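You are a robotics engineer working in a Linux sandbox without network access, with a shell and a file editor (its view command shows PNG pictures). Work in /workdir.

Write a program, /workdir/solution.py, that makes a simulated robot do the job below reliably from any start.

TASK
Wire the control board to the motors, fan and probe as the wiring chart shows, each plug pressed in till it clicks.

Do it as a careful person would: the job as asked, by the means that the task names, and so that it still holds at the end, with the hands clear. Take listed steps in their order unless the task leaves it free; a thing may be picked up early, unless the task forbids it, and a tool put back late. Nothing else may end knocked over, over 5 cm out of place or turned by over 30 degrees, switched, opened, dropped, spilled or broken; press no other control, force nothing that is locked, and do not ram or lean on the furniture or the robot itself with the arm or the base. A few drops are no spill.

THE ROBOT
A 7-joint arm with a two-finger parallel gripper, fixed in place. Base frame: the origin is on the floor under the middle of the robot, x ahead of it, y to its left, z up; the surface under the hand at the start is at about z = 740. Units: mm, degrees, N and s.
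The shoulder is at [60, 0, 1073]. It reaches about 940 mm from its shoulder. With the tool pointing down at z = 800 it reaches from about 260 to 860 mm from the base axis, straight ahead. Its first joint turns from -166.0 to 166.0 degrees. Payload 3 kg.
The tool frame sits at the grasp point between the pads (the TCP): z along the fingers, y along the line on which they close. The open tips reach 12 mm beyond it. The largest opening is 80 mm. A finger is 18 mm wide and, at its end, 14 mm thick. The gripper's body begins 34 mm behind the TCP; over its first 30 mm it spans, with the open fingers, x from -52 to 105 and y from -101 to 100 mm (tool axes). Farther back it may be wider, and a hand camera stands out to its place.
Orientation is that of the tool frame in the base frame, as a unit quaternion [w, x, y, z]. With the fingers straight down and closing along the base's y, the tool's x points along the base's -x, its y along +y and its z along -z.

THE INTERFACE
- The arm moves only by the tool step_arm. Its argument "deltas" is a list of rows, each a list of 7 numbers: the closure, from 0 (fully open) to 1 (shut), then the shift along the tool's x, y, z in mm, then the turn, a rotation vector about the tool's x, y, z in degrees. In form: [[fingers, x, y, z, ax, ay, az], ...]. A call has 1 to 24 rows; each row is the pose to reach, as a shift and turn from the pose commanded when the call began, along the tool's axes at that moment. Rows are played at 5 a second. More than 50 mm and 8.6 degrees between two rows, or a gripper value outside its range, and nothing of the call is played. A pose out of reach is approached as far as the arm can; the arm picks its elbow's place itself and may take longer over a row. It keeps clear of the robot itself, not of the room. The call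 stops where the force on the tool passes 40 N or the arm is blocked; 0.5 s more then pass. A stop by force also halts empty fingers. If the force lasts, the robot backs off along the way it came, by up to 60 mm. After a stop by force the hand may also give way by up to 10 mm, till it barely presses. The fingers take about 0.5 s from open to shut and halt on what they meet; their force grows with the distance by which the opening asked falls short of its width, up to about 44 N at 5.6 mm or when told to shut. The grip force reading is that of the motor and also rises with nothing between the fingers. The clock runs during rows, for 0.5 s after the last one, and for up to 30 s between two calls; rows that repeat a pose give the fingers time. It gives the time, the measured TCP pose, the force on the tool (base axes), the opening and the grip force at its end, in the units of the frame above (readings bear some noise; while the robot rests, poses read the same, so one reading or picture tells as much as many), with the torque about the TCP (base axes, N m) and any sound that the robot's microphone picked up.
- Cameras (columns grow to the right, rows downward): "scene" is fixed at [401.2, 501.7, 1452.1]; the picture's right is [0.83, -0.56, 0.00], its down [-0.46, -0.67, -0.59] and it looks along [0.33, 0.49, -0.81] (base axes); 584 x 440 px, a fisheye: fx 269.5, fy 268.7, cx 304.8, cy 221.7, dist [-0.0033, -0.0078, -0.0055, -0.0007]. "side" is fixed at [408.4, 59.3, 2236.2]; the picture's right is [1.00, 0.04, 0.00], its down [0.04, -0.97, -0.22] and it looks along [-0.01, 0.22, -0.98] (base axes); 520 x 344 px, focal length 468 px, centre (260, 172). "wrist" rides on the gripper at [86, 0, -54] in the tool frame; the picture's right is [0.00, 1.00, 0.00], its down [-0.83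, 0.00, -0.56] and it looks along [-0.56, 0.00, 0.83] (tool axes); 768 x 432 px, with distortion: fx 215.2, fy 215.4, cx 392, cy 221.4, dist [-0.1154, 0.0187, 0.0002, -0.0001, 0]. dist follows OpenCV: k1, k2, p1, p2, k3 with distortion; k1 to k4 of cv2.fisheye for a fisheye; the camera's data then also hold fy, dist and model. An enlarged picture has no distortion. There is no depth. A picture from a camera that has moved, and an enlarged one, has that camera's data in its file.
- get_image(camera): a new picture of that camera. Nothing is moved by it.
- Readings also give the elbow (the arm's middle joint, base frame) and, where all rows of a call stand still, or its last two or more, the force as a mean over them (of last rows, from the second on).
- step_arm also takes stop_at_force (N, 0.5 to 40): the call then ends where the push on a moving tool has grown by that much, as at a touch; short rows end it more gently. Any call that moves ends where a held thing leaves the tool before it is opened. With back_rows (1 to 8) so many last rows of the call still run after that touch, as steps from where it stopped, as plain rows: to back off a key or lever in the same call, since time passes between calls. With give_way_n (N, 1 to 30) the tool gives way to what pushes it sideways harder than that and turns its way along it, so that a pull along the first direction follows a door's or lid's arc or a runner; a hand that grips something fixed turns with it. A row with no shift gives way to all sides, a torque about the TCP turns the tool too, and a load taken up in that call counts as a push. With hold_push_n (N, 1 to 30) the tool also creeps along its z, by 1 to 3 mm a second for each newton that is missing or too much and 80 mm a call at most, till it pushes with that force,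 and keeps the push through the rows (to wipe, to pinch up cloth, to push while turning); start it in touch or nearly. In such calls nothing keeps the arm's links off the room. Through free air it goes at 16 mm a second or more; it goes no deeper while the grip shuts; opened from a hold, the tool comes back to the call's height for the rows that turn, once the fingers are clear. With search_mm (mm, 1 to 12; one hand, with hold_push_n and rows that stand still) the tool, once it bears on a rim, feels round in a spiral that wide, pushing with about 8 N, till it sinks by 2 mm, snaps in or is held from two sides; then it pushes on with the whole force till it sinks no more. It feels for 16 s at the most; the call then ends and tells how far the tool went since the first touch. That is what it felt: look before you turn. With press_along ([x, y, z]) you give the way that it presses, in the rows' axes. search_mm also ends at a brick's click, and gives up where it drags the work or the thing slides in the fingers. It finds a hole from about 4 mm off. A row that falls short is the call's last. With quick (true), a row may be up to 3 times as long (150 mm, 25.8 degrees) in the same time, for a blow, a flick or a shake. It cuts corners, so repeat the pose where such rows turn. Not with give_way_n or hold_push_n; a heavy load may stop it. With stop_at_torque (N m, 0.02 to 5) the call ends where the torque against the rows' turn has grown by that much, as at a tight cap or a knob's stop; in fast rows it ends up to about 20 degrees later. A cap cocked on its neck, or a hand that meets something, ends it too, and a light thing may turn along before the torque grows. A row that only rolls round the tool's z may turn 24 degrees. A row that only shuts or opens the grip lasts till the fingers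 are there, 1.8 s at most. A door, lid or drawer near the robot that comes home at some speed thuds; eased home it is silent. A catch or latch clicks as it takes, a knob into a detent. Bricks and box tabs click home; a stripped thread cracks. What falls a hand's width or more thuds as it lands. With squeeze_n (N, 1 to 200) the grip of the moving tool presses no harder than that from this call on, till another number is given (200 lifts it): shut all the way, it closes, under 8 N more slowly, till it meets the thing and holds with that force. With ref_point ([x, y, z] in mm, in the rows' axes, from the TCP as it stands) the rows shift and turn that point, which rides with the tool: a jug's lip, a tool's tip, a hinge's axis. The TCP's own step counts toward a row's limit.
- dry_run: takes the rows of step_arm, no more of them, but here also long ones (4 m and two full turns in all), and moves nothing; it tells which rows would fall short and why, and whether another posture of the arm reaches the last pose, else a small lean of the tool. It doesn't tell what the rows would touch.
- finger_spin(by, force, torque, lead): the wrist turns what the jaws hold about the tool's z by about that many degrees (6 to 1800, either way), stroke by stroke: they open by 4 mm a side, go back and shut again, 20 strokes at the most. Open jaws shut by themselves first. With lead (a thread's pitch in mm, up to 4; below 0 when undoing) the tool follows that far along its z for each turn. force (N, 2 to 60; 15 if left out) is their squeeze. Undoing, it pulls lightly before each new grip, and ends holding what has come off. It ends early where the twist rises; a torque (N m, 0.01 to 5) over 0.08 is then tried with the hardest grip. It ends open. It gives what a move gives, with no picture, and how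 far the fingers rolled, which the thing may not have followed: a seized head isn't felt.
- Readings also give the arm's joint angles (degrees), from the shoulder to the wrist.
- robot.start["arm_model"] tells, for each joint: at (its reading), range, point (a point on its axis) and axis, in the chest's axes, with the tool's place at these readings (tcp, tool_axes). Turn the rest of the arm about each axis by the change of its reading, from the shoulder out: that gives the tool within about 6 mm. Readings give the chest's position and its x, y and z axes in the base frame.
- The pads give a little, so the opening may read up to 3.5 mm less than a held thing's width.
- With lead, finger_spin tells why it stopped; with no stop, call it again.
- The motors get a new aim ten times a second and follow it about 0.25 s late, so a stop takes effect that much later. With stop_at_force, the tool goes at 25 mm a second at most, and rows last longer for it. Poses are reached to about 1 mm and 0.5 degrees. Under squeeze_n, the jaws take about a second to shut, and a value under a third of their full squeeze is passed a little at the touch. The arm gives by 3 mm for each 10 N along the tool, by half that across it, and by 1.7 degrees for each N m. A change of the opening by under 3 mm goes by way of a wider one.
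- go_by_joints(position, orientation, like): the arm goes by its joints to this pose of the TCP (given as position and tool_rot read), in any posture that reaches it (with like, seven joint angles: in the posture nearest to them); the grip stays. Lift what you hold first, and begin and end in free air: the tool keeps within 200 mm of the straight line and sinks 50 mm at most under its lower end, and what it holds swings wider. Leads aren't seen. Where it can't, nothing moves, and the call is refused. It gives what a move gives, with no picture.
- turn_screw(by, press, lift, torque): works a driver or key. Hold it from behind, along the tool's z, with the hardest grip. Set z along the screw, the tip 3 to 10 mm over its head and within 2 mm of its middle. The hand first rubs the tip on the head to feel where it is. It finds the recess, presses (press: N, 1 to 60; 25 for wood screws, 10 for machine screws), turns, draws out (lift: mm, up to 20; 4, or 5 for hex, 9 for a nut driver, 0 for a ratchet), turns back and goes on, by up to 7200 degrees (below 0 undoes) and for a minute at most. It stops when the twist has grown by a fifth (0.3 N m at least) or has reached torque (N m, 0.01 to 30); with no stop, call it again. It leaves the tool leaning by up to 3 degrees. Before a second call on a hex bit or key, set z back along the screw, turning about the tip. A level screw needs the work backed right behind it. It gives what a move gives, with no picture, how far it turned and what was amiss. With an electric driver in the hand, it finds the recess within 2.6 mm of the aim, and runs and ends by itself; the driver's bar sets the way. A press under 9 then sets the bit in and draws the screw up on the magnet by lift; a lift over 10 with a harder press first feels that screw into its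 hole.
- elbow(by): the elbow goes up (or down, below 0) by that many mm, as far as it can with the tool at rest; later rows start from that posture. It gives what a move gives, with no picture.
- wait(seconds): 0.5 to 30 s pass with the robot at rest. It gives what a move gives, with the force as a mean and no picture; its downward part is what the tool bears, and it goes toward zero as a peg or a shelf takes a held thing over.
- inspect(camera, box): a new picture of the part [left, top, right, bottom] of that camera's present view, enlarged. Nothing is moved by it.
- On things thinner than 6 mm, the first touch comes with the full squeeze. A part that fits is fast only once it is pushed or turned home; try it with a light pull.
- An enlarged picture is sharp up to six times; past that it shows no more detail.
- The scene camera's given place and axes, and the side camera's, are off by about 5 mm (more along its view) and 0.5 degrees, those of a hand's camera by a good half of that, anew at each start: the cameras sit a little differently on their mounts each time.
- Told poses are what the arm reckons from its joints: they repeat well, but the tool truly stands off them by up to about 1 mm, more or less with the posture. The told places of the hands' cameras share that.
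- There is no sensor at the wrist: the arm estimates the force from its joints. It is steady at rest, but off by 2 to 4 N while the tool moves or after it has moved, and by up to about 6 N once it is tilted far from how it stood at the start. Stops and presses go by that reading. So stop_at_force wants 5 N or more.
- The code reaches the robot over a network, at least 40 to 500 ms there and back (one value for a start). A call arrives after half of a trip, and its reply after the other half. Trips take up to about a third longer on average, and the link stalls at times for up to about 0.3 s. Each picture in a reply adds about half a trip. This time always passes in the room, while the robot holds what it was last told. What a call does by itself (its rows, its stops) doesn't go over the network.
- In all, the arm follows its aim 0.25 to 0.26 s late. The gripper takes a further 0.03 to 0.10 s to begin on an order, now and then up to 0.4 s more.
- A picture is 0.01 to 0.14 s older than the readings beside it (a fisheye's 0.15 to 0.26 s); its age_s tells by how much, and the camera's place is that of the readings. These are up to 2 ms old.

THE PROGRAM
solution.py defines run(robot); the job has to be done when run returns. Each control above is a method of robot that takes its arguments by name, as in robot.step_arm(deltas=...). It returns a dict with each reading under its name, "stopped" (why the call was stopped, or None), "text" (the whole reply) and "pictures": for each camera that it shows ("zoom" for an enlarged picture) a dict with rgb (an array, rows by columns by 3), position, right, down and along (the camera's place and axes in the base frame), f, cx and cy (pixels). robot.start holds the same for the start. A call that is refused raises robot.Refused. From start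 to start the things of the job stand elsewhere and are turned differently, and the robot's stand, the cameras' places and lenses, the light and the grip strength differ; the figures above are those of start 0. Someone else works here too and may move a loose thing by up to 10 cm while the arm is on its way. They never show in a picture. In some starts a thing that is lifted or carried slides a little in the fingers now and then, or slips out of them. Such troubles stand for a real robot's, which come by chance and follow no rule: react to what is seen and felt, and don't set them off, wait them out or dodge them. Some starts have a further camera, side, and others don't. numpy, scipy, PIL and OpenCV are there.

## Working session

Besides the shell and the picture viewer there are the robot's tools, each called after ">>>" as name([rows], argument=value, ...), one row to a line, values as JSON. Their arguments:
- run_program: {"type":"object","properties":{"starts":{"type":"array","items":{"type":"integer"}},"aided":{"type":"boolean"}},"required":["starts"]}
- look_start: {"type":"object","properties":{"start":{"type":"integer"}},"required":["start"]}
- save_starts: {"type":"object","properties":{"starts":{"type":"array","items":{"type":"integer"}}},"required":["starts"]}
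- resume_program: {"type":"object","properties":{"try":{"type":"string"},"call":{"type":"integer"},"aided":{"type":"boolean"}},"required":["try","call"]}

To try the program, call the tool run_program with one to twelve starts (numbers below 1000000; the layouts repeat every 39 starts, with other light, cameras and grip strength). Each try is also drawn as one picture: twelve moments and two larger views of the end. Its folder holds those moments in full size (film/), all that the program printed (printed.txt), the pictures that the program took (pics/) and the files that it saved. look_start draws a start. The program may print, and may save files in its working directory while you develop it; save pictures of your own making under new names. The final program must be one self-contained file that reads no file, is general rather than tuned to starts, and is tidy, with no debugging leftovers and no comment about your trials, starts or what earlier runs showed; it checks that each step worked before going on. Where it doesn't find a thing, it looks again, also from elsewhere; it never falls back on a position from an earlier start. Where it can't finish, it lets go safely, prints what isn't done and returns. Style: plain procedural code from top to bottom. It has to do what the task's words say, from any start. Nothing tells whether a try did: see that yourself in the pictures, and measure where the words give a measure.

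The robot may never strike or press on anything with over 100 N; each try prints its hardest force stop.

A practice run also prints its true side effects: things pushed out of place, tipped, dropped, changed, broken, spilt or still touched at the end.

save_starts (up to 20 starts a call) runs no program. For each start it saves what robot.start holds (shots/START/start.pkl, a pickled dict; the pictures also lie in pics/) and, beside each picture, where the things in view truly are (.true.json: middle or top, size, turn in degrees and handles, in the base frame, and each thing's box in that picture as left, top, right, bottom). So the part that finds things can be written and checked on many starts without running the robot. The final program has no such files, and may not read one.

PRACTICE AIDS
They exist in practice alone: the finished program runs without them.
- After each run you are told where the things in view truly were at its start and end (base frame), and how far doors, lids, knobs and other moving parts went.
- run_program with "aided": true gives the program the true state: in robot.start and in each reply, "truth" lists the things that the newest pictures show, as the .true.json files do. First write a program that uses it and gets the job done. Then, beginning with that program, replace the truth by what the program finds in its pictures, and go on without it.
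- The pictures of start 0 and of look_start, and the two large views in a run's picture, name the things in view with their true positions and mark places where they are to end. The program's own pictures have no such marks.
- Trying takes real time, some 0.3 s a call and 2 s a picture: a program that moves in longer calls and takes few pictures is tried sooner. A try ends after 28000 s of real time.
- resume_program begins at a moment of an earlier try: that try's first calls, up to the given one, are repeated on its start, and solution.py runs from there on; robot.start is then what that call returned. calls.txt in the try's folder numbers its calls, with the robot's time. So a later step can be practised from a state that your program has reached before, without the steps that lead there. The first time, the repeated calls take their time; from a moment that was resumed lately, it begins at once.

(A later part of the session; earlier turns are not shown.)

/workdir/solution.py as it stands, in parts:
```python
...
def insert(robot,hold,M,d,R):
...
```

View /workdir/v/a.png

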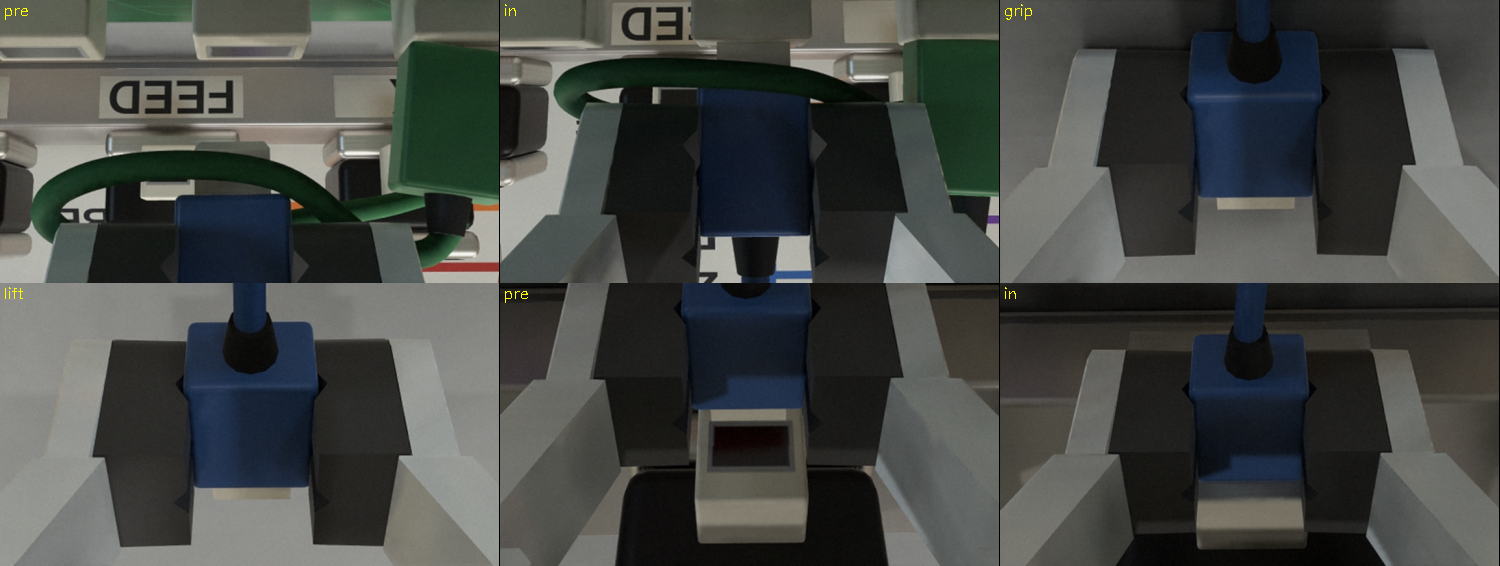

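```bash
cd /workdir; df -h . | tail -1; mkdir -p src; cat > src/a_base.py <<'EOF'
"""Wire the control board to the motors, the fan and the probe as the wiring chart shows."""
import cv2
import numpy as np
from scipy import ndimage
from scipy.optimize import least_squares, linear_sum_assignment
from scipy.spatial import cKDTree
from scipy.spatial.transform import Rotation

UP = np.array([0.0, 0.0, 1.0])
TABLE_Z = 740.0

# The parts, in mm. A frame is (origin, axes); for the board and the rail, x runs to the right and y away
# from the robot, and the origin lies amid the row of socket mouths.
BOARD_MOUTH_Z, RAIL_MOUTH_Z = 28.0, 36.0
BOARD_SOCKETS = {"X": (-45, 0), "Y": (-15, 0), "Z": (15, 0), "FEED": (45, 0), "FAN": (-58, -40), "PROBE": (58, -40)}
PLUG_WIDTH = {"X": 15, "Y": 15, "Z": 15, "FEED": 15, "FAN": 11, "PROBE": 13}
RAIL_SOCKETS = ((-180, 11), (-108, 15), (-36, 15), (36, 15), (108, 15), (180, 13))

state = {}


class Trouble(Exception):
    """A step did not work out."""


# ---------------------------------------------------------------- geometry

def unit(v):
    v = np.asarray(v, float)
    return v / np.maximum(np.linalg.norm(v, axis=-1, keepdims=True), 1e-9)


def length(v):
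    return np.linalg.norm(v, axis=-1)


def turned(rotvec):
    return Rotation.from_rotvec(rotvec, degrees=True).as_matrix()


def turn_of(axes):
    return Rotation.from_matrix(axes).as_rotvec(degrees=True)


def bearing(v):
    return float(np.degrees(np.arctan2(v[1], v[0])))


def toward(angle):
    return np.array([np.cos(np.radians(angle)), np.sin(np.radians(angle)), 0.0])


def wrapped(angle):
    return (angle + 180) % 360 - 180


def out_of(frame, points):
    return frame[0] + np.asarray(points, float) @ frame[1].T


def into(frame, points):
    return (np.asarray(points, float) - frame[0]) @ frame[1]


def chained(outer, inner):
    return out_of(outer, inner[0]), outer[1] @ inner[1]


def inverse(frame):
    return -frame[0] @ frame[1], frame[1].T


def shifted(frame, by):
    return frame[0] + by, frame[1]


def between(a, b, share):
    return a[0] + (b[0] - a[0]) * share, a[1] @ turned(turn_of(a[1].T @ b[1]) * share)


def tool_axes(heading, pitch):
    """The hand camera looks toward the heading; a positive pitch swings the fingers that way too."""
    return turned(UP * heading) @ turned([0, 180 - pitch, 0])


def grid(*ranges):
    return np.stack(np.meshgrid(*ranges, indexing="ij"), -1).astype(float)


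# ---------------------------------------------------------------- cameras

def camera_of(picture, mount_error=None):
    frame = np.array(picture["position"], float), np.array([picture["right"], picture["down"], picture["along"]]).T
    if not picture.get("on_hand"):
        return frame
    error = state["mount_error"] if mount_error is None else mount_error
    return chained(frame, (error[:3], turned(error[3:6])))


def project(picture, points, camera=None):
    """Pixels of points in the base frame; what lies behind the lens falls far outside the picture."""
    seen = into(camera or camera_of(picture), points)
    flat = seen[..., :2] / np.maximum(seen[..., 2:], 1e-3)
    r = length(flat)[..., None] + 1e-9
    k = picture.get("dist")
    if picture.get("model") == "fisheye":
        t = np.arctan(r)
        flat = flat * t * (1 + k[0] * t ** 2 + k[1] * t ** 4 + k[2] * t ** 6 + k[3] * t ** 8) / r
    elif k is not None:
        r = np.minimum(r, 5)
        flat = flat * (1 + k[0] * r ** 2 + k[1] * r ** 4 + k[4] * r ** 6)
    pixels = flat * [picture["f"], picture.get("fy", picture["f"])] + [picture["cx"], picture["cy"]]
    return np.where(seen[..., 2:] > 1, np.clip(pixels, -9999, 9999), -9999)


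def in_view(picture, pixels, rim=1):
    rows, columns = picture["rgb"].shape[:2]
    return ((pixels >= rim) & (pixels <= np.array([columns, rows]) - 1 - rim)).all(-1)


def sample(image, pixels):
    return ndimage.map_coordinates(image, [pixels[..., 1], pixels[..., 0]], order=1, output=np.float32)


def unwarp(picture, points):
    pixels = project(picture, points).astype(np.float32)
    return cv2.remap(picture["rgb"], pixels[..., 0], pixels[..., 1], cv2.INTER_LINEAR)


def blurred(image, sigma):
    return cv2.GaussianBlur(np.asarray(image, np.float32), (0, 0), sigma)


def photo(robot, points=None):
    """A picture from the hand: the whole view, or enlarged around the points."""
    if points is None:
        return dict(robot.get_image(camera="wrist")["pictures"]["wrist"], on_hand=True, tool=tool_pose())
    lens = state["lens"]
    size = np.array(lens["rgb"].shape[1::-1])
    pixels = np.clip(project(lens, np.reshape(points, (-1, 3)), chained(tool_pose(), state["mount"])), 0, size)
    half = size / 2 * np.clip((np.ptp(pixels, axis=0) / size).max(), 1 / 6, 1)
    middle = np.clip((pixels.min(0) + pixels.max(0)) / 2, half, size - half)
    box = [int(v) for v in np.r_[middle - half, middle + half]]
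    return dict(robot.inspect(camera="wrist", box=box)["pictures"]["zoom"], on_hand=True, tool=tool_pose())


def around(point, reach):
    return point + np.vstack([np.eye(3), -np.eye(3)]) * reach


def view_pose(target, heading, pitch, distance):
    """The tool pose that has the target well in view, beside the fingers."""
    axes = tool_axes(heading, pitch)
    return target - axes @ (state["mount"][0] + unit([-0.45, 0, 0.89]) * distance), axes


# ---------------------------------------------------------------- the arm

def arm_poses(angles):
    """For rows of joint angles: tool places, tool axes, Jacobians and the joints' places."""
    model = state["arm"]
    axes = np.tile(np.eye(3), (len(angles), 1, 1))
    offset = np.tile(state["chest"], (len(angles), 1))
    places, ways = [], []
    for joint, (point, way) in enumerate(zip(np.array(model["point"]), unit(model["axis"]))):
        places.append(axes @ point + offset)
        ways.append(axes @ way)
        axes = axes @ turned(np.outer(angles[:, joint] - model["at"][joint], way))
        offset = places[-1] - axes @ point
    tcp = axes @ np.array(model["tcp"]) + offset
    places, ways = np.stack(places, 1), np.stack(ways, 1)
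    jacobian = np.concatenate([np.cross(ways, tcp[:, None] - places) / 300, ways], 2).transpose(0, 2, 1)
    return tcp, axes @ np.array(model["tool_axes"]).T, jacobian, places


def joint_room(angles):
    limits = np.array(state["arm"]["range"])
    return np.minimum(angles - limits[:, 0], limits[:, 1] - angles).min(-1)


def solve_arm(pose, seeds):
    """The joint angles within the limits that reach the pose, sought from each seed."""
    angles = np.array(seeds, float)
    for _ in range(25):
        tcp, axes, jacobian, _ = arm_poses(angles)
        miss = np.c_[(pose[0] - tcp) / 300, np.radians(turn_of(pose[1] @ axes.transpose(0, 2, 1)))]
        if np.abs(miss).max() < 3e-4:
            break
        square = jacobian @ jacobian.transpose(0, 2, 1) + 1e-3 * np.eye(6)
        step = np.degrees(jacobian.transpose(0, 2, 1) @ np.linalg.solve(square, miss[..., None]))[..., 0]
        angles += step * np.minimum(1, 25 / np.abs(step).max(1, keepdims=True).clip(1e-9))
    middle = np.mean(state["arm"]["range"], 1)
    angles = wrapped(angles - middle) + middle
    return angles[(np.abs(miss).max(1) < 2e-3) & (joint_room(angles) > 2)]


def postures(pose):
    """Postures with the elbow up that reach the pose, and how awkward each is."""
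    azimuth = bearing(pose[0] - state["chest"])
    seeds = np.random.default_rng(0).uniform([azimuth - 90, 10, -70, 50, -160, -10, -200],
                                             [azimuth + 90, 80, 70, 150, 160, 100, 110], (120, 7))
    angles = solve_arm(pose, seeds)
    if not len(angles):
        return angles, np.zeros(0)
    _, _, jacobian, places = arm_poses(angles)
    freedom = np.linalg.svd(jacobian, compute_uv=False)[:, -1]
    cost = (12 / joint_room(angles)) ** 2 + (0.08 / freedom) ** 2 + (angles[:, 2] / 70) ** 2
    good = (places[:, 3, 2] > TABLE_Z + 280) & (np.abs(angles[:, 2]) < 100) & (angles[:, 3] > 33)
    return angles[good], cost[good]


def plan_postures(poses, first=None):
    """The smoothest run of postures through the poses, or None where one is out of reach."""
    layers = [] if first is None else [(np.array([first], float), np.zeros(1))]
    for pose in poses:
        layers.append(postures(pose))
        if not len(layers[-1][0]):
            return None
    total, links = layers[0][1], []
    for (before, _), (after, cost) in zip(layers, layers[1:]):
        ways = total[:, None] + (((after[None] - before[:, None]) / 60) ** 2).sum(2)
        links.append(ways.argmin(0))
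        total = ways.min(0) + cost
    chosen = [int(total.argmin())]
    for link in links[::-1]:
        chosen.insert(0, link[chosen[0]])
    return [layer[0][k] for layer, k in zip(layers, chosen)][-len(poses):]


def note(reply):
    state["reply"] = reply
    return reply


def tool_pose():
    reply = state["reply"]
    return np.array(reply["position"], float), Rotation.from_quat(np.roll(reply["tool_rot"], -1)).as_matrix()


def joint_angles():
    return np.array(state["reply"]["joint angles"], float)


def swing(robot, pose, posture, stray=25.0, splits=3):
    """Go to a pose and posture by the joints, in as many parts as keep the tool near the straight line."""
    halfway = between(tool_pose(), pose, 0.5)
    seed = [(joint_angles() + posture) / 2]
    tcp, axes = arm_poses(np.array(seed))[:2]
    if splits and length(tcp[0] - halfway[0]) > stray:
        if length(turn_of(axes[0].T @ halfway[1])) > 60:
            halfway = halfway[0], axes[0]
        found = solve_arm(halfway, seed)
        if len(found):
            swing(robot, halfway, found[0], stray, splits - 1)
            swing(robot, pose, posture, stray, splits - 1)
            return
    orientation = np.roll(Rotation.from_matrix(pose[1]).as_quat(), 1)
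    note(robot.go_by_joints(position=pose[0].tolist(), orientation=orientation.tolist(), like=posture.tolist()))


def go_look(robot, target, heading, pitch, distance):
    """Bring the camera to bear on the target, from a flatter angle where the arm is too short."""
    outward = bearing(target - state["chest"])
    for way, lean in ((heading, 0), (heading, 12), (outward, 12), (outward, 25), (outward, 40)):
        pose = view_pose(target, way, pitch + lean, distance)
        plan = plan_postures([pose], joint_angles())
        if plan:
            swing(robot, pose, plan[0])
            return
    raise Trouble("no view of the place")


EOF
cat > src/b_survey.py <<'EOF'
# ---------------------------------------------------------------- the board and the rail

def mouths_of(part):
    """(frame, plug width) of each socket: x along the mouth, z out of it."""
    if part == "board":
        return [((np.array([x, y, 0.0]), np.eye(3)), PLUG_WIDTH[name]) for name, (x, y) in BOARD_SOCKETS.items()]
    return [((np.array([x, 0.0, 0.0]), turned([90, 0, 0])), width) for x, width in RAIL_SOCKETS]


def board_guesses(picture):
    """Green patches of about the board's size, as (misfit, frame)."""
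    cells = grid(np.arange(-300, 950, 2.5), np.arange(-950, 950, 2.5), [TABLE_Z + 18])[:, :, 0]
    red, green, blue = unwarp(picture, cells).astype(np.float32).transpose(2, 0, 1) + 1
    mask = (green > 1.35 * red) & (green > 1.1 * blue) & (blue > 0.9 * red) & (green > 25)
    mask = cv2.morphologyEx(mask.astype(np.uint8), cv2.MORPH_CLOSE, np.ones((5, 5)))
    guesses = []
    for outline in cv2.findContours(mask, cv2.RETR_EXTERNAL, cv2.CHAIN_APPROX_SIMPLE)[0]:
        corners = cells[outline[:, 0, 1], outline[:, 0, 0], :2].astype(np.float32)
        (x, y), (long, short), angle = cv2.minAreaRect(corners)
        if long < short:
            long, short, angle = short, long, angle + 90
        if toward(angle + 90)[:2] @ [x, y] < 0:
            angle += 180
        misfit = abs(long - 150) + abs(short - 95)
        if misfit < 70:
            middle = np.array([x, y, TABLE_Z + BOARD_MOUTH_Z])
            guesses.append((misfit, (middle + toward(angle + 90) * 27, turned(UP * angle))))
    return guesses


def match_sockets(pictures, part, guess, reach, swivel):
    """Search around the guess for the part's pattern of dark mouths in pale rims: (score, frame)."""
    cells = grid(np.arange(-reach[0] - 185, reach[0] + 186), np.arange(-reach[1] - 70, reach[1] + 71), [0])[:, :, 0]
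    facing = mouths_of(part)[0][0][1]
    scores = {width: 0 for width in (11, 13, 15)}
    for picture in pictures:
        red, camera = blurred(picture["rgb"][..., 0], 1.0), camera_of(picture)

        def shade(x, y):
            return sample(red, project(picture, out_of(guess, cells + facing @ [x, y, 0]), camera))

        long_sides = np.min([shade(x, y) for x in (-3, 3) for y in (-6, 6)], 0)
        for width in scores:
            rim = np.min([long_sides, shade(-width / 2 - 0.4, 0), shade(width / 2 + 0.4, 0)], 0)
            hole = np.max([shade(x * (width / 2 - 3), y) for x in (-1, 1) for y in (-1.5, 1.5)], 0)
            scores[width] += np.clip((rim - hole) / (rim + hole + 20), 0, 0.4) / len(pictures)
    best = 0.0, guess
    shifts = grid(np.arange(-reach[0], reach[0] + 1), np.arange(-reach[1], reach[1] + 1), [0]).reshape(-1, 3)
    for angle in np.arange(-swivel, swivel + 0.1, 0.4):
        axes = turned(UP * angle)
        total = sum(sample(scores[width], (shifts + axes @ mouth[0] - cells[0, 0])[:, 1::-1])
                    for mouth, width in mouths_of(part)) / 6
        if total.max() > best[0]:
            best = float(total.max()), chained(guess, (shifts[total.argmax()], axes))
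    return best


def mouth_edges(picture, part, frame, reach):
    """Where the mouths' edges show: model points, their pixels, and weights across the edge (mm per pixel)."""
    light = blurred(picture["rgb"][..., 0], 0.8) ** 2
    camera = camera_of(picture)
    steps = np.linspace(-reach, reach, 41)
    found = [np.zeros((0, 7))]
    for mouth, width in mouths_of(part):
        half = np.array([width / 2 - 1.12, 3.88, 0])
        outward = np.repeat([[1, 0, 0], [-1, 0, 0], [0, 1, 0], [0, -1, 0]], 6, 0)
        along = outward[:, [1, 0, 2]]
        points = out_of(mouth, (outward + along * np.tile(np.linspace(-0.75, 0.75, 6), 4)[:, None]) * half)
        lines = points[:, None] + (outward @ mouth[1].T)[:, None] * steps[:, None]
        pixels = project(picture, out_of(frame, lines), camera)
        if not in_view(picture, pixels).all():
            continue
        profile = sample(light, pixels)
        peak = np.gradient(ndimage.gaussian_filter1d(profile, 2, axis=1), axis=1).argmax(1)
        clear = (profile[:, -1] > 1.6 * profile[:, 0] + 100) & (peak > 1) & (peak < 39)
        tangent = project(picture, out_of(frame, points + along @ mouth[1].T * 0.1), camera) - pixels[:, 20]
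        across = unit(tangent[:, ::-1] * [1, -1]) * length(out_of(frame, mouth[0]) - camera[0]) / picture["f"]
        if clear.sum() >= 14:
            found.append(np.c_[points, pixels[np.arange(24), peak], across][clear])
    return np.vstack(found)


def edge_misfit(picture, camera, frame, edges):
    return ((project(picture, out_of(frame, edges[:, :3]), camera) - edges[:, 3:5]) * edges[:, 5:]).sum(1)


def adjust(views):
    """Fit the seen parts' frames and the camera's seat on the hand to all (part, picture) views."""
    parts = sorted({part for part, _ in views})
    for reach in (3.0, 2.0, 1.0, 0.5):
        edges = [mouth_edges(picture, part, picture.pop("rough", state[part]), reach) for part, picture in views]

        def frames(x):
            return {part: chained(state[part], (move[:3], turned(UP * move[3])))
                    for part, move in zip(parts, x[6:].reshape(-1, 4))}

        def misfit(x):
            moved = frames(x)
            return np.concatenate([edge_misfit(picture, camera_of(picture, x), moved[part], seen)
                                   for (part, picture), seen in zip(views, edges)]
                                  + [x[:3] * 0.02, x[3:6] * 0.3, x[6:] * 0.005])

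        fit = least_squares(misfit, np.r_[state["mount_error"], np.zeros(4 * len(parts))], loss="soft_l1", f_scale=0.15)
        state.update(frames(fit.x), mount_error=fit.x[:6])
    print("DBG adjust", [len(e) for e in edges], np.round(np.median(np.abs(fit.fun)), 3), np.round(fit.x[:6], 2))
    return all(sum(len(seen) >= 40 for (name, _), seen in zip(views, edges) if name == part) >= 2 for part in parts)


def board_outline(frame):
    return out_of(frame, grid([-78, 78], [-58, 18], [0]))


def ahead():
    """The bearing from the board to the rail."""
    return bearing(state["board"][1][:, 1])


def find_board(robot):
    pictures = list(robot.start["pictures"].values())
    azimuth = bearing(tool_pose()[0])
    for sweep in (0, -40, 40, -80, 80, 0):
        guesses = sorted((guess for picture in pictures for guess in board_guesses(picture)), key=lambda g: g[0])
        for _, guess in guesses[:3]:
            go_look(robot, out_of(guess, [0, -20, 0]), bearing(guess[1][:, 1]), -8, 230)
            picture = photo(robot, out_of(guess, grid([-110, 110], [-85, 45], [0])))
            score, frame = match_sockets([picture], "board", guess, (40, 40), 16)
            print("DBG board", round(score, 2), np.round(frame[0], 1), np.round(guess[0], 1))
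            if score > 0.16:
                state["board"] = frame
                return [("board", picture)]
        go_look(robot, toward(azimuth + sweep) * 520 + UP * TABLE_Z, azimuth + sweep, -15, 380)
        pictures = [photo(robot), robot.get_image(camera="scene")["pictures"]["scene"]]
    raise Trouble("the control board was not found")


def add_view(robot, views, part, outline):
    picture = photo(robot, outline)
    score, frame = match_sockets([picture], part, state[part], (12, 12), 1.2)
    print("DBG view", part, round(score, 2), np.round(frame[0] - state[part][0], 1))
    if score > 0.04:
        views.append((part, dict(picture, rough=frame)))


def survey(robot):
    """Find the board and the rail, and calibrate the hand camera on their sockets."""
    views = find_board(robot)
    for looks in (((-65, 5), (65, 5), (130, -5)), ((-30, 12), (30, -15), (95, 10))):
        for swivel, pitch in looks:
            go_look(robot, out_of(state["board"], [0, -20, 0]), ahead() + swivel, pitch, 190)
            add_view(robot, views, "board", board_outline(state["board"]))
        if adjust(views):
            break
    else:
        raise Trouble("the board's sockets were not made out")
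    guess = shifted(state["board"], toward(ahead()) * 125 + UP * (RAIL_MOUTH_Z - BOARD_MOUTH_Z))
    for pitch, distance in ((20, 220), (12, 190), (27, 250)):
        pictures = []
        for side in (100, -100):
            go_look(robot, out_of(guess, [side, 0, 0]), ahead(), pitch, distance)
            pictures.append(photo(robot, out_of(guess, grid([side - 160, side + 160], [-40, 40], [0]))))
        score, state["rail"] = match_sockets(pictures, "rail", guess, (120, 60), 12)
        print("DBG rail", round(score, 2))
        if score > 0.06 and adjust(views + [("rail", picture) for picture in pictures]):
            break
    else:
        raise Trouble("the rail's sockets were not made out")
    state["table"] = (state["board"][0][2] - BOARD_MOUTH_Z + state["rail"][0][2] - RAIL_MOUTH_Z) / 2
    print("DBG frames", np.round(state["board"][0], 2), round(ahead(), 2), np.round(into(state["board"], state["rail"][0]), 2), round(bearing(state["rail"][1][:, 1]) - ahead(), 2))
    return pictures


def begin(robot):
    start = robot.start
    state.clear()
    state.update(reply=start, arm=start["arm_model"], chest=np.array(start["chest position"], float),
                 mount_error=np.zeros(6), closure=0.0)
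    state["lens"] = start["pictures"].get("wrist") or robot.get_image(camera="wrist")["pictures"]["wrist"]
    state["mount"] = chained(inverse(tool_pose()), camera_of(state["lens"]))


EOF
cat > e5.py <<'EOF'
def run(robot):
    import pickle,time
    t=time.time()
    begin(robot); pics=survey(robot)
    print('cpu',time.process_time(),time.time()-t,t%10000)
    out=dict(rail=pics)
    go_look(robot,out_of(state['rail'],[0,190,110]),ahead(),25,420); out['chart']=photo(robot,out_of(state['rail'],grid([-330,330],[190],[-40,280])))
    for side in (-1,1):
        T=out_of(state['board'],[side*260,-10,-25]); go_look(robot,T,ahead(),-15,300); out[side]=photo(robot)
    pickle.dump((state,out),open('out.pkl','wb'))
EOF
cat src/a_base.py src/b_survey.py e5.py > solution.py
```

```text
/dev/vda        252G  1.7G   80G   3% /
```

>>> run_program(starts=[2,5,9,13,20,29])

```text
start 2: the program ran to its end; ended at 30 s after 20 calls; force stops 0; side effects: none; picture: runs/007_start2/film.png
truly, at the start (base frame, mm): yellow lead middle [602.0, 165.0, 742.0]; yellow plug middle [542.0, 290.0, 745.0], turned 26.0 degrees; yellow plug middle [662.0, 40.0, 745.0], turned -154.0 degrees; green lead middle [75.0, 559.0, 742.0]; green plug middle [-5.0, 672.0, 745.0], turned 36.0 degrees; green plug middle [159.0, 449.0, 745.0], turned -144.0 degrees; blue lead middle [297.0, 566.0, 742.0]; blue plug middle [173.0, 628.0, 745.0], turned 65.0 degrees; blue plug middle [424.0, 509.0, 745.0], turned -115.0 degrees; purple lead middle [480.0, 175.0, 742.0]; purple plug middle [365.0, 253.0, 745.0], turned 56.0 degrees; purple plug middle [595.0, 98.0, 745.0], turned -124.0 degrees; red lead middle [660.0, 312.0, 742.0]; red plug middle [563.0, 410.0, 745.0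], turned 44.0 degrees; red plug middle [755.0, 211.0, 745.0], turned -136.0 degrees; orange lead middle [275.0, 705.0, 742.0]
truly, at the end (base frame, mm): yellow lead middle [602.0, 165.0, 742.0]; yellow plug middle [542.0, 290.0, 745.0], turned 26.0 degrees; yellow plug middle [662.0, 40.0, 745.0], turned -154.0 degrees; green lead middle [75.0, 559.0, 742.0]; green plug middle [-5.0, 672.0, 745.0], turned 36.0 degrees; green plug middle [159.0, 449.0, 745.0], turned -144.0 degrees; blue lead middle [297.0, 566.0, 742.0]; blue plug middle [173.0, 628.0, 745.0], turned 65.0 degrees; blue plug middle [424.0, 509.0, 745.0], turned -115.0 degrees; purple lead middle [480.0, 175.0, 742.0]; purple plug middle [365.0, 253.0, 745.0], turned 56.0 degrees; purple plug middle [595.0, 98.0, 745.0], turned -124.0 degrees; red lead middle [660.0, 312.0, 742.0]; red plug middle [563.0, 410.0, 745.0], turned 44.0 degrees; red plug middle [755.0, 211.0, 745.0], turned -136.0 degrees; orange lead middle [275.0, 705.0, 742.0]
DBG board 0.32 [393.6 444.1 768. ] [397.8 444.1 768. ]
DBG view board 0.36 [ 5.7 -1.4  0. ]
DBG view board 0.4 [-2.8 -4.2  0. ]
DBG view board 0.2 [ 0.  -8.5  0. ]
DBG adjust [144, 134, 138, 131] 0.128 [-0.8   0.64 -4.9   0.33 -1.28  1.48]
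DBG rail 0.13
DBG adjust [144, 119, 138, 132, 93, 83] 0.128 [-2.14  0.82 -5.09  0.31 -0.7  -0.01]
DBG frames [395.56 439.14 770.83] 44.89 [  0.14 119.73   7.39] 0.08
cpu 3.34783921 22.940779209136963 5636.5911774635315

start 5: the program ran to its end; ended at 34 s after 21 calls; force stops 0; side effects: none; picture: runs/007_start5/film.png
truly, at the start (base frame, mm): yellow lead middle [349.0, -298.0, 742.0]; yellow plug middle [335.0, -160.0, 745.0], turned 6.0 degrees; yellow plug middle [363.0, -435.0, 745.0], turned -174.0 degrees; green lead middle [373.0, 237.0, 743.0]; green plug middle [412.0, 369.0, 745.0], turned -13.0 degrees; green plug middle [340.0, 103.0, 745.0], turned 169.0 degrees; blue lead middle [392.0, 238.0, 742.0]; blue plug middle [352.0, 371.0, 745.0], turned 13.0 degrees; blue plug middle [431.0, 106.0, 745.0], turned -170.0 degrees; purple lead middle [467.0, -329.0, 743.0]; purple plug middle [505.0, -196.0, 745.0], turned -15.0 degrees; purple plug middle [431.0, -463.0, 745.0], turned 166.0 degrees; red lead middle [450.0, -354.0, 742.0]; red plug middle [410.0, -223.0, 745.0], turned 9.0 degrees; red plug middle [491.0, -486.0, 745.0], turned -167.0 degrees; orange lead middle [545.0, 147.0, 742.0]
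truly, at the end (base frame, mm): yellow lead middle [349.0, -298.0, 742.0]; yellow plug middle [335.0, -160.0, 745.0], turned 6.0 degrees; yellow plug middle [363.0, -435.0, 745.0], turned -174.0 degrees; green lead middle [373.0, 237.0, 743.0]; green plug middle [412.0, 369.0, 745.0], turned -13.0 degrees; green plug middle [340.0, 103.0, 745.0], turned 169.0 degrees; blue lead middle [392.0, 238.0, 742.0]; blue plug middle [352.0, 371.0, 745.0], turned 13.0 degrees; blue plug middle [431.0, 106.0, 745.0], turned -170.0 degrees; purple lead middle [467.0, -329.0, 743.0]; purple plug middle [505.0, -196.0, 745.0], turned -15.0 degrees; purple plug middle [431.0, -463.0, 745.0], turned 166.0 degrees; red lead middle [450.0, -354.0, 742.0]; red plug middle [410.0, -223.0, 745.0], turned 9.0 degrees; red plug middle [491.0, -486.0, 745.0], turned -167.0 degrees; orange lead middle [545.0, 147.0, 742.0]
DBG board 0.4 [490.  -73.2 768. ] [487.  -76.2 768. ]
DBG view board 0.18 [-1.  1.  0.]
DBG view board 0.29 [3. 1. 0.]
DBG view board 0.23 [2. 3. 0.]
DBG adjust [144, 67, 125, 89] 0.257 [ 1.64  0.48  0.16  0.04 -0.    0.35]
DBG rail 0.19
DBG adjust [144, 81, 118, 89, 89, 92] 0.234 [ 1.37  1.38 -0.35  0.21  0.14 -0.12]
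DBG frames [490.26 -71.25 770.28] -0.04 [5.0000e-02 1.1938e+02 7.7500e+00] 0.03
cpu 3.627089641 29.729057550430298 5585.534965991974

start 9: the program ran to its end; ended at 38 s after 21 calls; force stops 0; side effects: none; picture: runs/007_start9/film.png
truly, at the start (base frame, mm): yellow lead middle [594.0, 147.0, 742.0]; yellow plug middle [481.0, 227.0, 745.0], turned 55.0 degrees; yellow plug middle [707.0, 68.0, 745.0], turned -125.0 degrees; green lead middle [223.0, 550.0, 742.0]; green plug middle [141.0, 662.0, 745.0], turned 37.0 degrees; green plug middle [309.0, 442.0, 745.0], turned -143.0 degrees; blue lead middle [300.0, 649.0, 743.0]; blue plug middle [176.0, 711.0, 745.0], turned 64.0 degrees; blue plug middle [426.0, 591.0, 745.0], turned -116.0 degrees; purple lead middle [745.0, 205.0, 742.0]; purple plug middle [615.0, 253.0, 745.0], turned 70.0 degrees; purple plug middle [875.0, 157.0, 745.0], turned -110.0 degrees; red lead middle [791.0, 264.0, 742.0]; red plug middle [669.0, 330.0, 745.0], turned 61.0 degrees; red plug middle [911.0, 196.0, 745.0], turned -119.0 degrees; orange lead middle [334.0, 655.0, 742.0]
truly, at the end (base frame, mm): yellow lead middle [594.0, 147.0, 742.0]; yellow plug middle [481.0, 227.0, 745.0], turned 55.0 degrees; yellow plug middle [707.0, 68.0, 745.0], turned -125.0 degrees; green lead middle [223.0, 550.0, 742.0]; green plug middle [141.0, 662.0, 745.0], turned 37.0 degrees; green plug middle [309.0, 442.0, 745.0], turned -143.0 degrees; blue lead middle [300.0, 649.0, 743.0]; blue plug middle [176.0, 711.0, 745.0], turned 64.0 degrees; blue plug middle [426.0, 591.0, 745.0], turned -116.0 degrees; purple lead middle [745.0, 205.0, 742.0]; purple plug middle [615.0, 253.0, 745.0], turned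 70.0 degrees; purple plug middle [875.0, 157.0, 745.0], turned -110.0 degrees; red lead middle [791.0, 264.0, 742.0]; red plug middle [669.0, 330.0, 745.0], turned 61.0 degrees; red plug middle [911.0, 196.0, 745.0], turned -119.0 degrees; orange lead middle [334.0, 655.0, 742.0]
DBG board 0.22 [505.  406.4 768. ] [502.8 402.8 768. ]
DBG view board 0.13 [-1.4 -1.4  0. ]
DBG view board 0.19 [-0.7  0.7  0. ]
DBG view board 0.17 [-3.5 -0.7  0. ]
DBG adjust [144, 67, 143, 144] 0.214 [-0.24 -2.79  4.11 -0.2   0.36 -0.07]
DBG rail 0.23
DBG adjust [144, 70, 142, 144, 96, 96] 0.213 [-0.23 -2.23  3.87 -0.08  0.35  0.06]
DBG frames [502.64 405.36 768.77] 45.01 [-8.0000e-02  1.2023e+02  7.5600e+00] -0.09
cpu 3.762046764 30.94804096221924 5584.6895933151245

start 13: the program ran to its end; ended at 36 s after 20 calls; force stops 0; side effects: none; picture: runs/007_start13/film.png
truly, at the start (base frame, mm): yellow lead middle [636.0, 86.0, 743.0]; yellow plug middle [510.0, 144.0, 745.0], turned 69.0 degrees; yellow plug middle [760.0, 25.0, 745.0], turned -116.0 degrees; green lead middle [152.0, 478.0, 742.0]; green plug middle [66.0, 587.0, 745.0], turned 39.0 degrees; green plug middle [242.0, 373.0, 745.0], turned -141.0 degrees; blue lead middle [202.0, 450.0, 742.0]; blue plug middle [125.0, 565.0, 745.0], turned 35.0 degrees; blue plug middle [284.0, 338.0, 745.0], turned -145.0 degrees; purple lead middle [583.0, 95.0, 742.0]; purple plug middle [486.0, 194.0, 745.0], turned 49.0 degrees; purple plug middle [679.0, -5.0, 745.0], turned -135.0 degrees; red lead middle [659.0, 189.0, 742.0]; red plug middle [590.0, 309.0, 745.0], turned 29.0 degrees; red plug middle [725.0, 67.0, 745.0], turned -151.0 degrees; orange lead middle [364.0, 560.0, 742.0]
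truly, at the end (base frame, mm): yellow lead middle [636.0, 86.0, 743.0]; yellow plug middle [510.0, 144.0, 745.0], turned 69.0 degrees; yellow plug middle [760.0, 25.0, 745.0], turned -116.0 degrees; green lead middle [152.0, 478.0, 742.0]; green plug middle [66.0, 587.0, 745.0], turned 39.0 degrees; green plug middle [242.0, 373.0, 745.0], turned -141.0 degrees; blue lead middle [202.0, 450.0, 742.0]; blue plug middle [125.0, 565.0, 745.0], turned 35.0 degrees; blue plug middle [284.0, 338.0, 745.0], turned -145.0 degrees; purple lead middle [583.0, 95.0, 742.0]; purple plug middle [486.0, 194.0, 745.0], turned 49.0 degrees; purple plug middle [679.0, -5.0, 745.0], turned -135.0 degrees; red lead middle [659.0, 189.0, 742.0]; red plug middle [590.0, 309.0, 745.0], turned 29.0 degrees; red plug middle [725.0, 67.0, 745.0], turned -151.0 degrees; orange lead middle [364.0, 560.0, 742.0]
DBG board 0.4 [434.8 334.  768. ] [434.1 329.1 768. ]
DBG view board 0.19 [ 0.  -1.4  0. ]
DBG view board 0.33 [0.  1.4 0. ]
DBG view board 0.27 [-2.1  0.7  0. ]
DBG adjust [144, 82, 131, 90] 0.266 [ 1.   -0.01 -1.62  0.1  -0.07  0.22]
DBG rail 0.21
DBG adjust [144, 82, 125, 92, 81, 89] 0.234 [ 0.49  1.16 -2.27  0.3   0.09  0.01]
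DBG frames [433.47 333.96 769.98] 45.02 [-6.0000e-02  1.1973e+02  8.0200e+00] 0.0
cpu 3.512501899 29.353711366653442 5585.281385421753

start 20: the program ran to its end; ended at 30 s after 20 calls; force stops 0; side effects: none; picture: runs/007_start20/film.png
truly, at the start (base frame, mm): yellow lead middle [429.0, -204.0, 742.0]; yellow plug middle [417.0, -66.0, 745.0], turned 5.0 degrees; yellow plug middle [443.0, -342.0, 745.0], turned -175.0 degrees; green lead middle [452.0, 410.0, 743.0]; green plug middle [470.0, 546.0, 745.0], turned 0.0 degrees; green plug middle [422.0, 275.0, 745.0], turned 164.0 degrees; blue lead middle [443.0, 366.0, 742.0]; blue plug middle [401.0, 496.0, 745.0], turned 11.0 degrees; blue plug middle [506.0, 244.0, 745.0], turned -156.0 degrees; purple lead middle [582.0, -134.0, 742.0]; purple plug middle [632.0, -5.0, 745.0], turned -22.0 degrees; purple plug middle [533.0, -263.0, 745.0], turned 159.0 degrees; red lead middle [628.0, -204.0, 742.0]; red plug middle [632.0, -66.0, 745.0], turned -10.0 degrees; red plug middle [633.0, -342.0, 745.0], turned -176.0 degrees; orange lead middle [560.0, 387.0, 742.0]
truly, at the end (base frame, mm): yellow lead middle [429.0, -204.0, 742.0]; yellow plug middle [417.0, -66.0, 745.0], turned 5.0 degrees; yellow plug middle [443.0, -342.0, 745.0], turned -175.0 degrees; green lead middle [452.0, 410.0, 743.0]; green plug middle [470.0, 546.0, 745.0], turned 0.0 degrees; green plug middle [422.0, 275.0, 745.0], turned 164.0 degrees; blue lead middle [443.0, 366.0, 742.0]; blue plug middle [401.0, 496.0, 745.0], turned 11.0 degrees; blue plug middle [506.0, 244.0, 745.0], turned -156.0 degrees; purple lead middle [582.0, -134.0, 742.0]; purple plug middle [632.0, -5.0, 745.0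], turned -22.0 degrees; purple plug middle [533.0, -263.0, 745.0], turned 159.0 degrees; red lead middle [628.0, -204.0, 742.0]; red plug middle [632.0, -66.0, 745.0], turned -10.0 degrees; red plug middle [633.0, -342.0, 745.0], turned -176.0 degrees; orange lead middle [560.0, 387.0, 742.0]
DBG board 0.24 [538.   80.5 768. ] [537.   82.5 768. ]
DBG view board 0.16 [2. 4. 0.]
DBG view board 0.27 [ 2. -3.  0.]
DBG view board 0.13 [ 6. -3.  0.]
DBG adjust [120, 94, 135, 48] 0.215 [0.1  3.77 3.96 0.15 0.02 0.3 ]
DBG rail 0.25
DBG adjust [138, 94, 134, 48, 93, 95] 0.211 [-0.11  4.56  3.67  0.33  0.1   0.18]
DBG frames [540.94  81.23 770.27] 0.04 [-1.100e-01  1.195e+02  8.210e+00] -0.04
cpu 3.273102038 22.846359252929688 5637.470818758011

start 29: the program ran to its end; ended at 39 s after 22 calls; force stops 0; side effects: none; picture: runs/007_start29/film.png
truly, at the start (base frame, mm): yellow lead middle [645.0, 212.0, 742.0]; yellow plug middle [559.0, 321.0, 745.0], turned 40.0 degrees; yellow plug middle [731.0, 104.0, 745.0], turned -141.0 degrees; green lead middle [192.0, 707.0, 742.0]; green plug middle [109.0, 818.0, 745.0], turned 38.0 degrees; green plug middle [278.0, 599.0, 745.0], turned -142.0 degrees; blue lead middle [252.0, 673.0, 742.0]; blue plug middle [182.0, 793.0, 745.0], turned 31.0 degrees; blue plug middle [326.0, 556.0, 745.0], turned -149.0 degrees; purple lead middle [597.0, 275.0, 743.0]; purple plug middle [464.0, 308.0, 745.0], turned 72.0 degrees; purple plug middle [734.0, 270.0, 745.0], turned -84.0 degrees; red lead middle [728.0, 351.0, 742.0]; red plug middle [605.0, 415.0, 745.0], turned 62.0 degrees; red plug middle [849.0, 284.0, 745.0], turned -118.0 degrees; orange lead middle [399.0, 696.0, 742.0]
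truly, at the end (base frame, mm): yellow lead middle [645.0, 212.0, 742.0]; yellow plug middle [559.0, 321.0, 745.0], turned 40.0 degrees; yellow plug middle [731.0, 104.0, 745.0], turned -141.0 degrees; green lead middle [192.0, 707.0, 742.0]; green plug middle [109.0, 818.0, 745.0], turned 38.0 degrees; green plug middle [278.0, 599.0, 745.0], turned -142.0 degrees; blue lead middle [252.0, 673.0, 742.0]; blue plug middle [182.0, 793.0, 745.0], turned 31.0 degrees; blue plug middle [326.0, 556.0, 745.0], turned -149.0 degrees; purple lead middle [597.0, 275.0, 743.0]; purple plug middle [464.0, 308.0, 745.0], turned 72.0 degrees; purple plug middle [734.0, 270.0, 745.0], turned -84.0 degrees; red lead middle [728.0, 351.0, 742.0]; red plug middle [605.0, 415.0, 745.0], turned 62.0 degrees; red plug middle [849.0, 284.0, 745.0], turned -118.0 degrees; orange lead middle [399.0, 696.0, 742.0]
DBG board 0.28 [465.7 509.7 768. ] [452.3 510.8 768. ]
DBG view board 0.27 [-0.7  3.5  0. ]
DBG view board 0.21 [ 2.1 -2.1  0. ]
DBG view board 0.17 [ 5.7 -0.   0. ]
DBG adjust [144, 140, 133, 85] 0.226 [-1.52  5.63 -2.02  0.46  0.08  0.47]
DBG rail 0.24
DBG adjust [144, 135, 126, 84, 95, 95] 0.196 [-1.32  6.77 -2.42  0.71  0.07  0.19]
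DBG frames [468.05 510.82 770.51] 45.01 [-4.0000e-02  1.1932e+02  7.8100e+00] 0.04
cpu 3.645661074 31.648078441619873 5585.187035322189
```

```bash
cd /workdir; tail -n 12 runs/0{07,08,09,10,11,12}*/printed.txt
```

```text
==> runs/007_start13/printed.txt <==
DBG board 0.4 [434.8 334.  768. ] [434.1 329.1 768. ]
DBG view board 0.19 [ 0.  -1.4  0. ]
DBG view board 0.33 [0.  1.4 0. ]
DBG view board 0.27 [-2.1  0.7  0. ]
DBG adjust [144, 82, 131, 90] 0.266 [ 1.   -0.01 -1.62  0.1  -0.07  0.22]
DBG rail 0.21
DBG adjust [144, 82, 125, 92, 81, 89] 0.234 [ 0.49  1.16 -2.27  0.3   0.09  0.01]
DBG frames [433.47 333.96 769.98] 45.02 [-6.0000e-02  1.1973e+02  8.0200e+00] 0.0
cpu 3.512501899 29.353711366653442 5585.281385421753

==> runs/007_start2/printed.txt <==
DBG board 0.32 [393.6 444.1 768. ] [397.8 444.1 768. ]
DBG view board 0.36 [ 5.7 -1.4  0. ]
DBG view board 0.4 [-2.8 -4.2  0. ]
DBG view board 0.2 [ 0.  -8.5  0. ]
DBG adjust [144, 134, 138, 131] 0.128 [-0.8   0.64 -4.9   0.33 -1.28  1.48]
DBG rail 0.13
DBG adjust [144, 119, 138, 132, 93, 83] 0.128 [-2.14  0.82 -5.09  0.31 -0.7  -0.01]
DBG frames [395.56 439.14 770.83] 44.89 [  0.14 119.73   7.39] 0.08
cpu 3.34783921 22.940779209136963 5636.5911774635315

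==> runs/007_start20/printed.txt <==
DBG board 0.24 [538.   80.5 768. ] [537.   82.5 768. ]
DBG view board 0.16 [2. 4. 0.]
DBG view board 0.27 [ 2. -3.  0.]
DBG view board 0.13 [ 6. -3.  0.]
DBG adjust [120, 94, 135, 48] 0.215 [0.1  3.77 3.96 0.15 0.02 0.3 ]
DBG rail 0.25
DBG adjust [138, 94, 134, 48, 93, 95] 0.211 [-0.11  4.56  3.67  0.33  0.1   0.18]
DBG frames [540.94  81.23 770.27] 0.04 [-1.100e-01  1.195e+02  8.210e+00] -0.04
cpu 3.273102038 22.846359252929688 5637.470818758011

==> runs/007_start29/printed.txt <==
DBG board 0.28 [465.7 509.7 768. ] [452.3 510.8 768. ]
DBG view board 0.27 [-0.7  3.5  0. ]
DBG view board 0.21 [ 2.1 -2.1  0. ]
DBG view board 0.17 [ 5.7 -0.   0. ]
DBG adjust [144, 140, 133, 85] 0.226 [-1.52  5.63 -2.02  0.46  0.08  0.47]
DBG rail 0.24
DBG adjust [144, 135, 126, 84, 95, 95] 0.196 [-1.32  6.77 -2.42  0.71  0.07  0.19]
DBG frames [468.05 510.82 770.51] 45.01 [-4.0000e-02  1.1932e+02  7.8100e+00] 0.04
cpu 3.645661074 31.648078441619873 5585.187035322189

==> runs/007_start5/printed.txt <==
DBG board 0.4 [490.  -73.2 768. ] [487.  -76.2 768. ]
DBG view board 0.18 [-1.  1.  0.]
DBG view board 0.29 [3. 1. 0.]
DBG view board 0.23 [2. 3. 0.]
DBG adjust [144, 67, 125, 89] 0.257 [ 1.64  0.48  0.16  0.04 -0.    0.35]
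DBG rail 0.19
DBG adjust [144, 81, 118, 89, 89, 92] 0.234 [ 1.37  1.38 -0.35  0.21  0.14 -0.12]
DBG frames [490.26 -71.25 770.28] -0.04 [5.0000e-02 1.1938e+02 7.7500e+00] 0.03
cpu 3.627089641 29.729057550430298 5585.534965991974

==> runs/007_start9/printed.txt <==
DBG board 0.22 [505.  406.4 768. ] [502.8 402.8 768. ]
DBG view board 0.13 [-1.4 -1.4  0. ]
DBG view board 0.19 [-0.7  0.7  0. ]
DBG view board 0.17 [-3.5 -0.7  0. ]
DBG adjust [144, 67, 143, 144] 0.214 [-0.24 -2.79  4.11 -0.2   0.36 -0.07]
DBG rail 0.23
DBG adjust [144, 70, 142, 144, 96, 96] 0.213 [-0.23 -2.23  3.87 -0.08  0.35  0.06]
DBG frames [502.64 405.36 768.77] 45.01 [-8.0000e-02  1.2023e+02  7.5600e+00] -0.09
cpu 3.762046764 30.94804096221924 5584.6895933151245tail: cannot open 'runs/008*/printed.txt' for reading: No such file or directory
tail: cannot open 'runs/009*/printed.txt' for reading: No such file or directory
tail: cannot open 'runs/010*/printed.txt' for reading: No such file or directory
tail: cannot open 'runs/011*/printed.txt' for reading: No such file or directory
tail: cannot open 'runs/012*/printed.txt' for reading: No such file or directory
```

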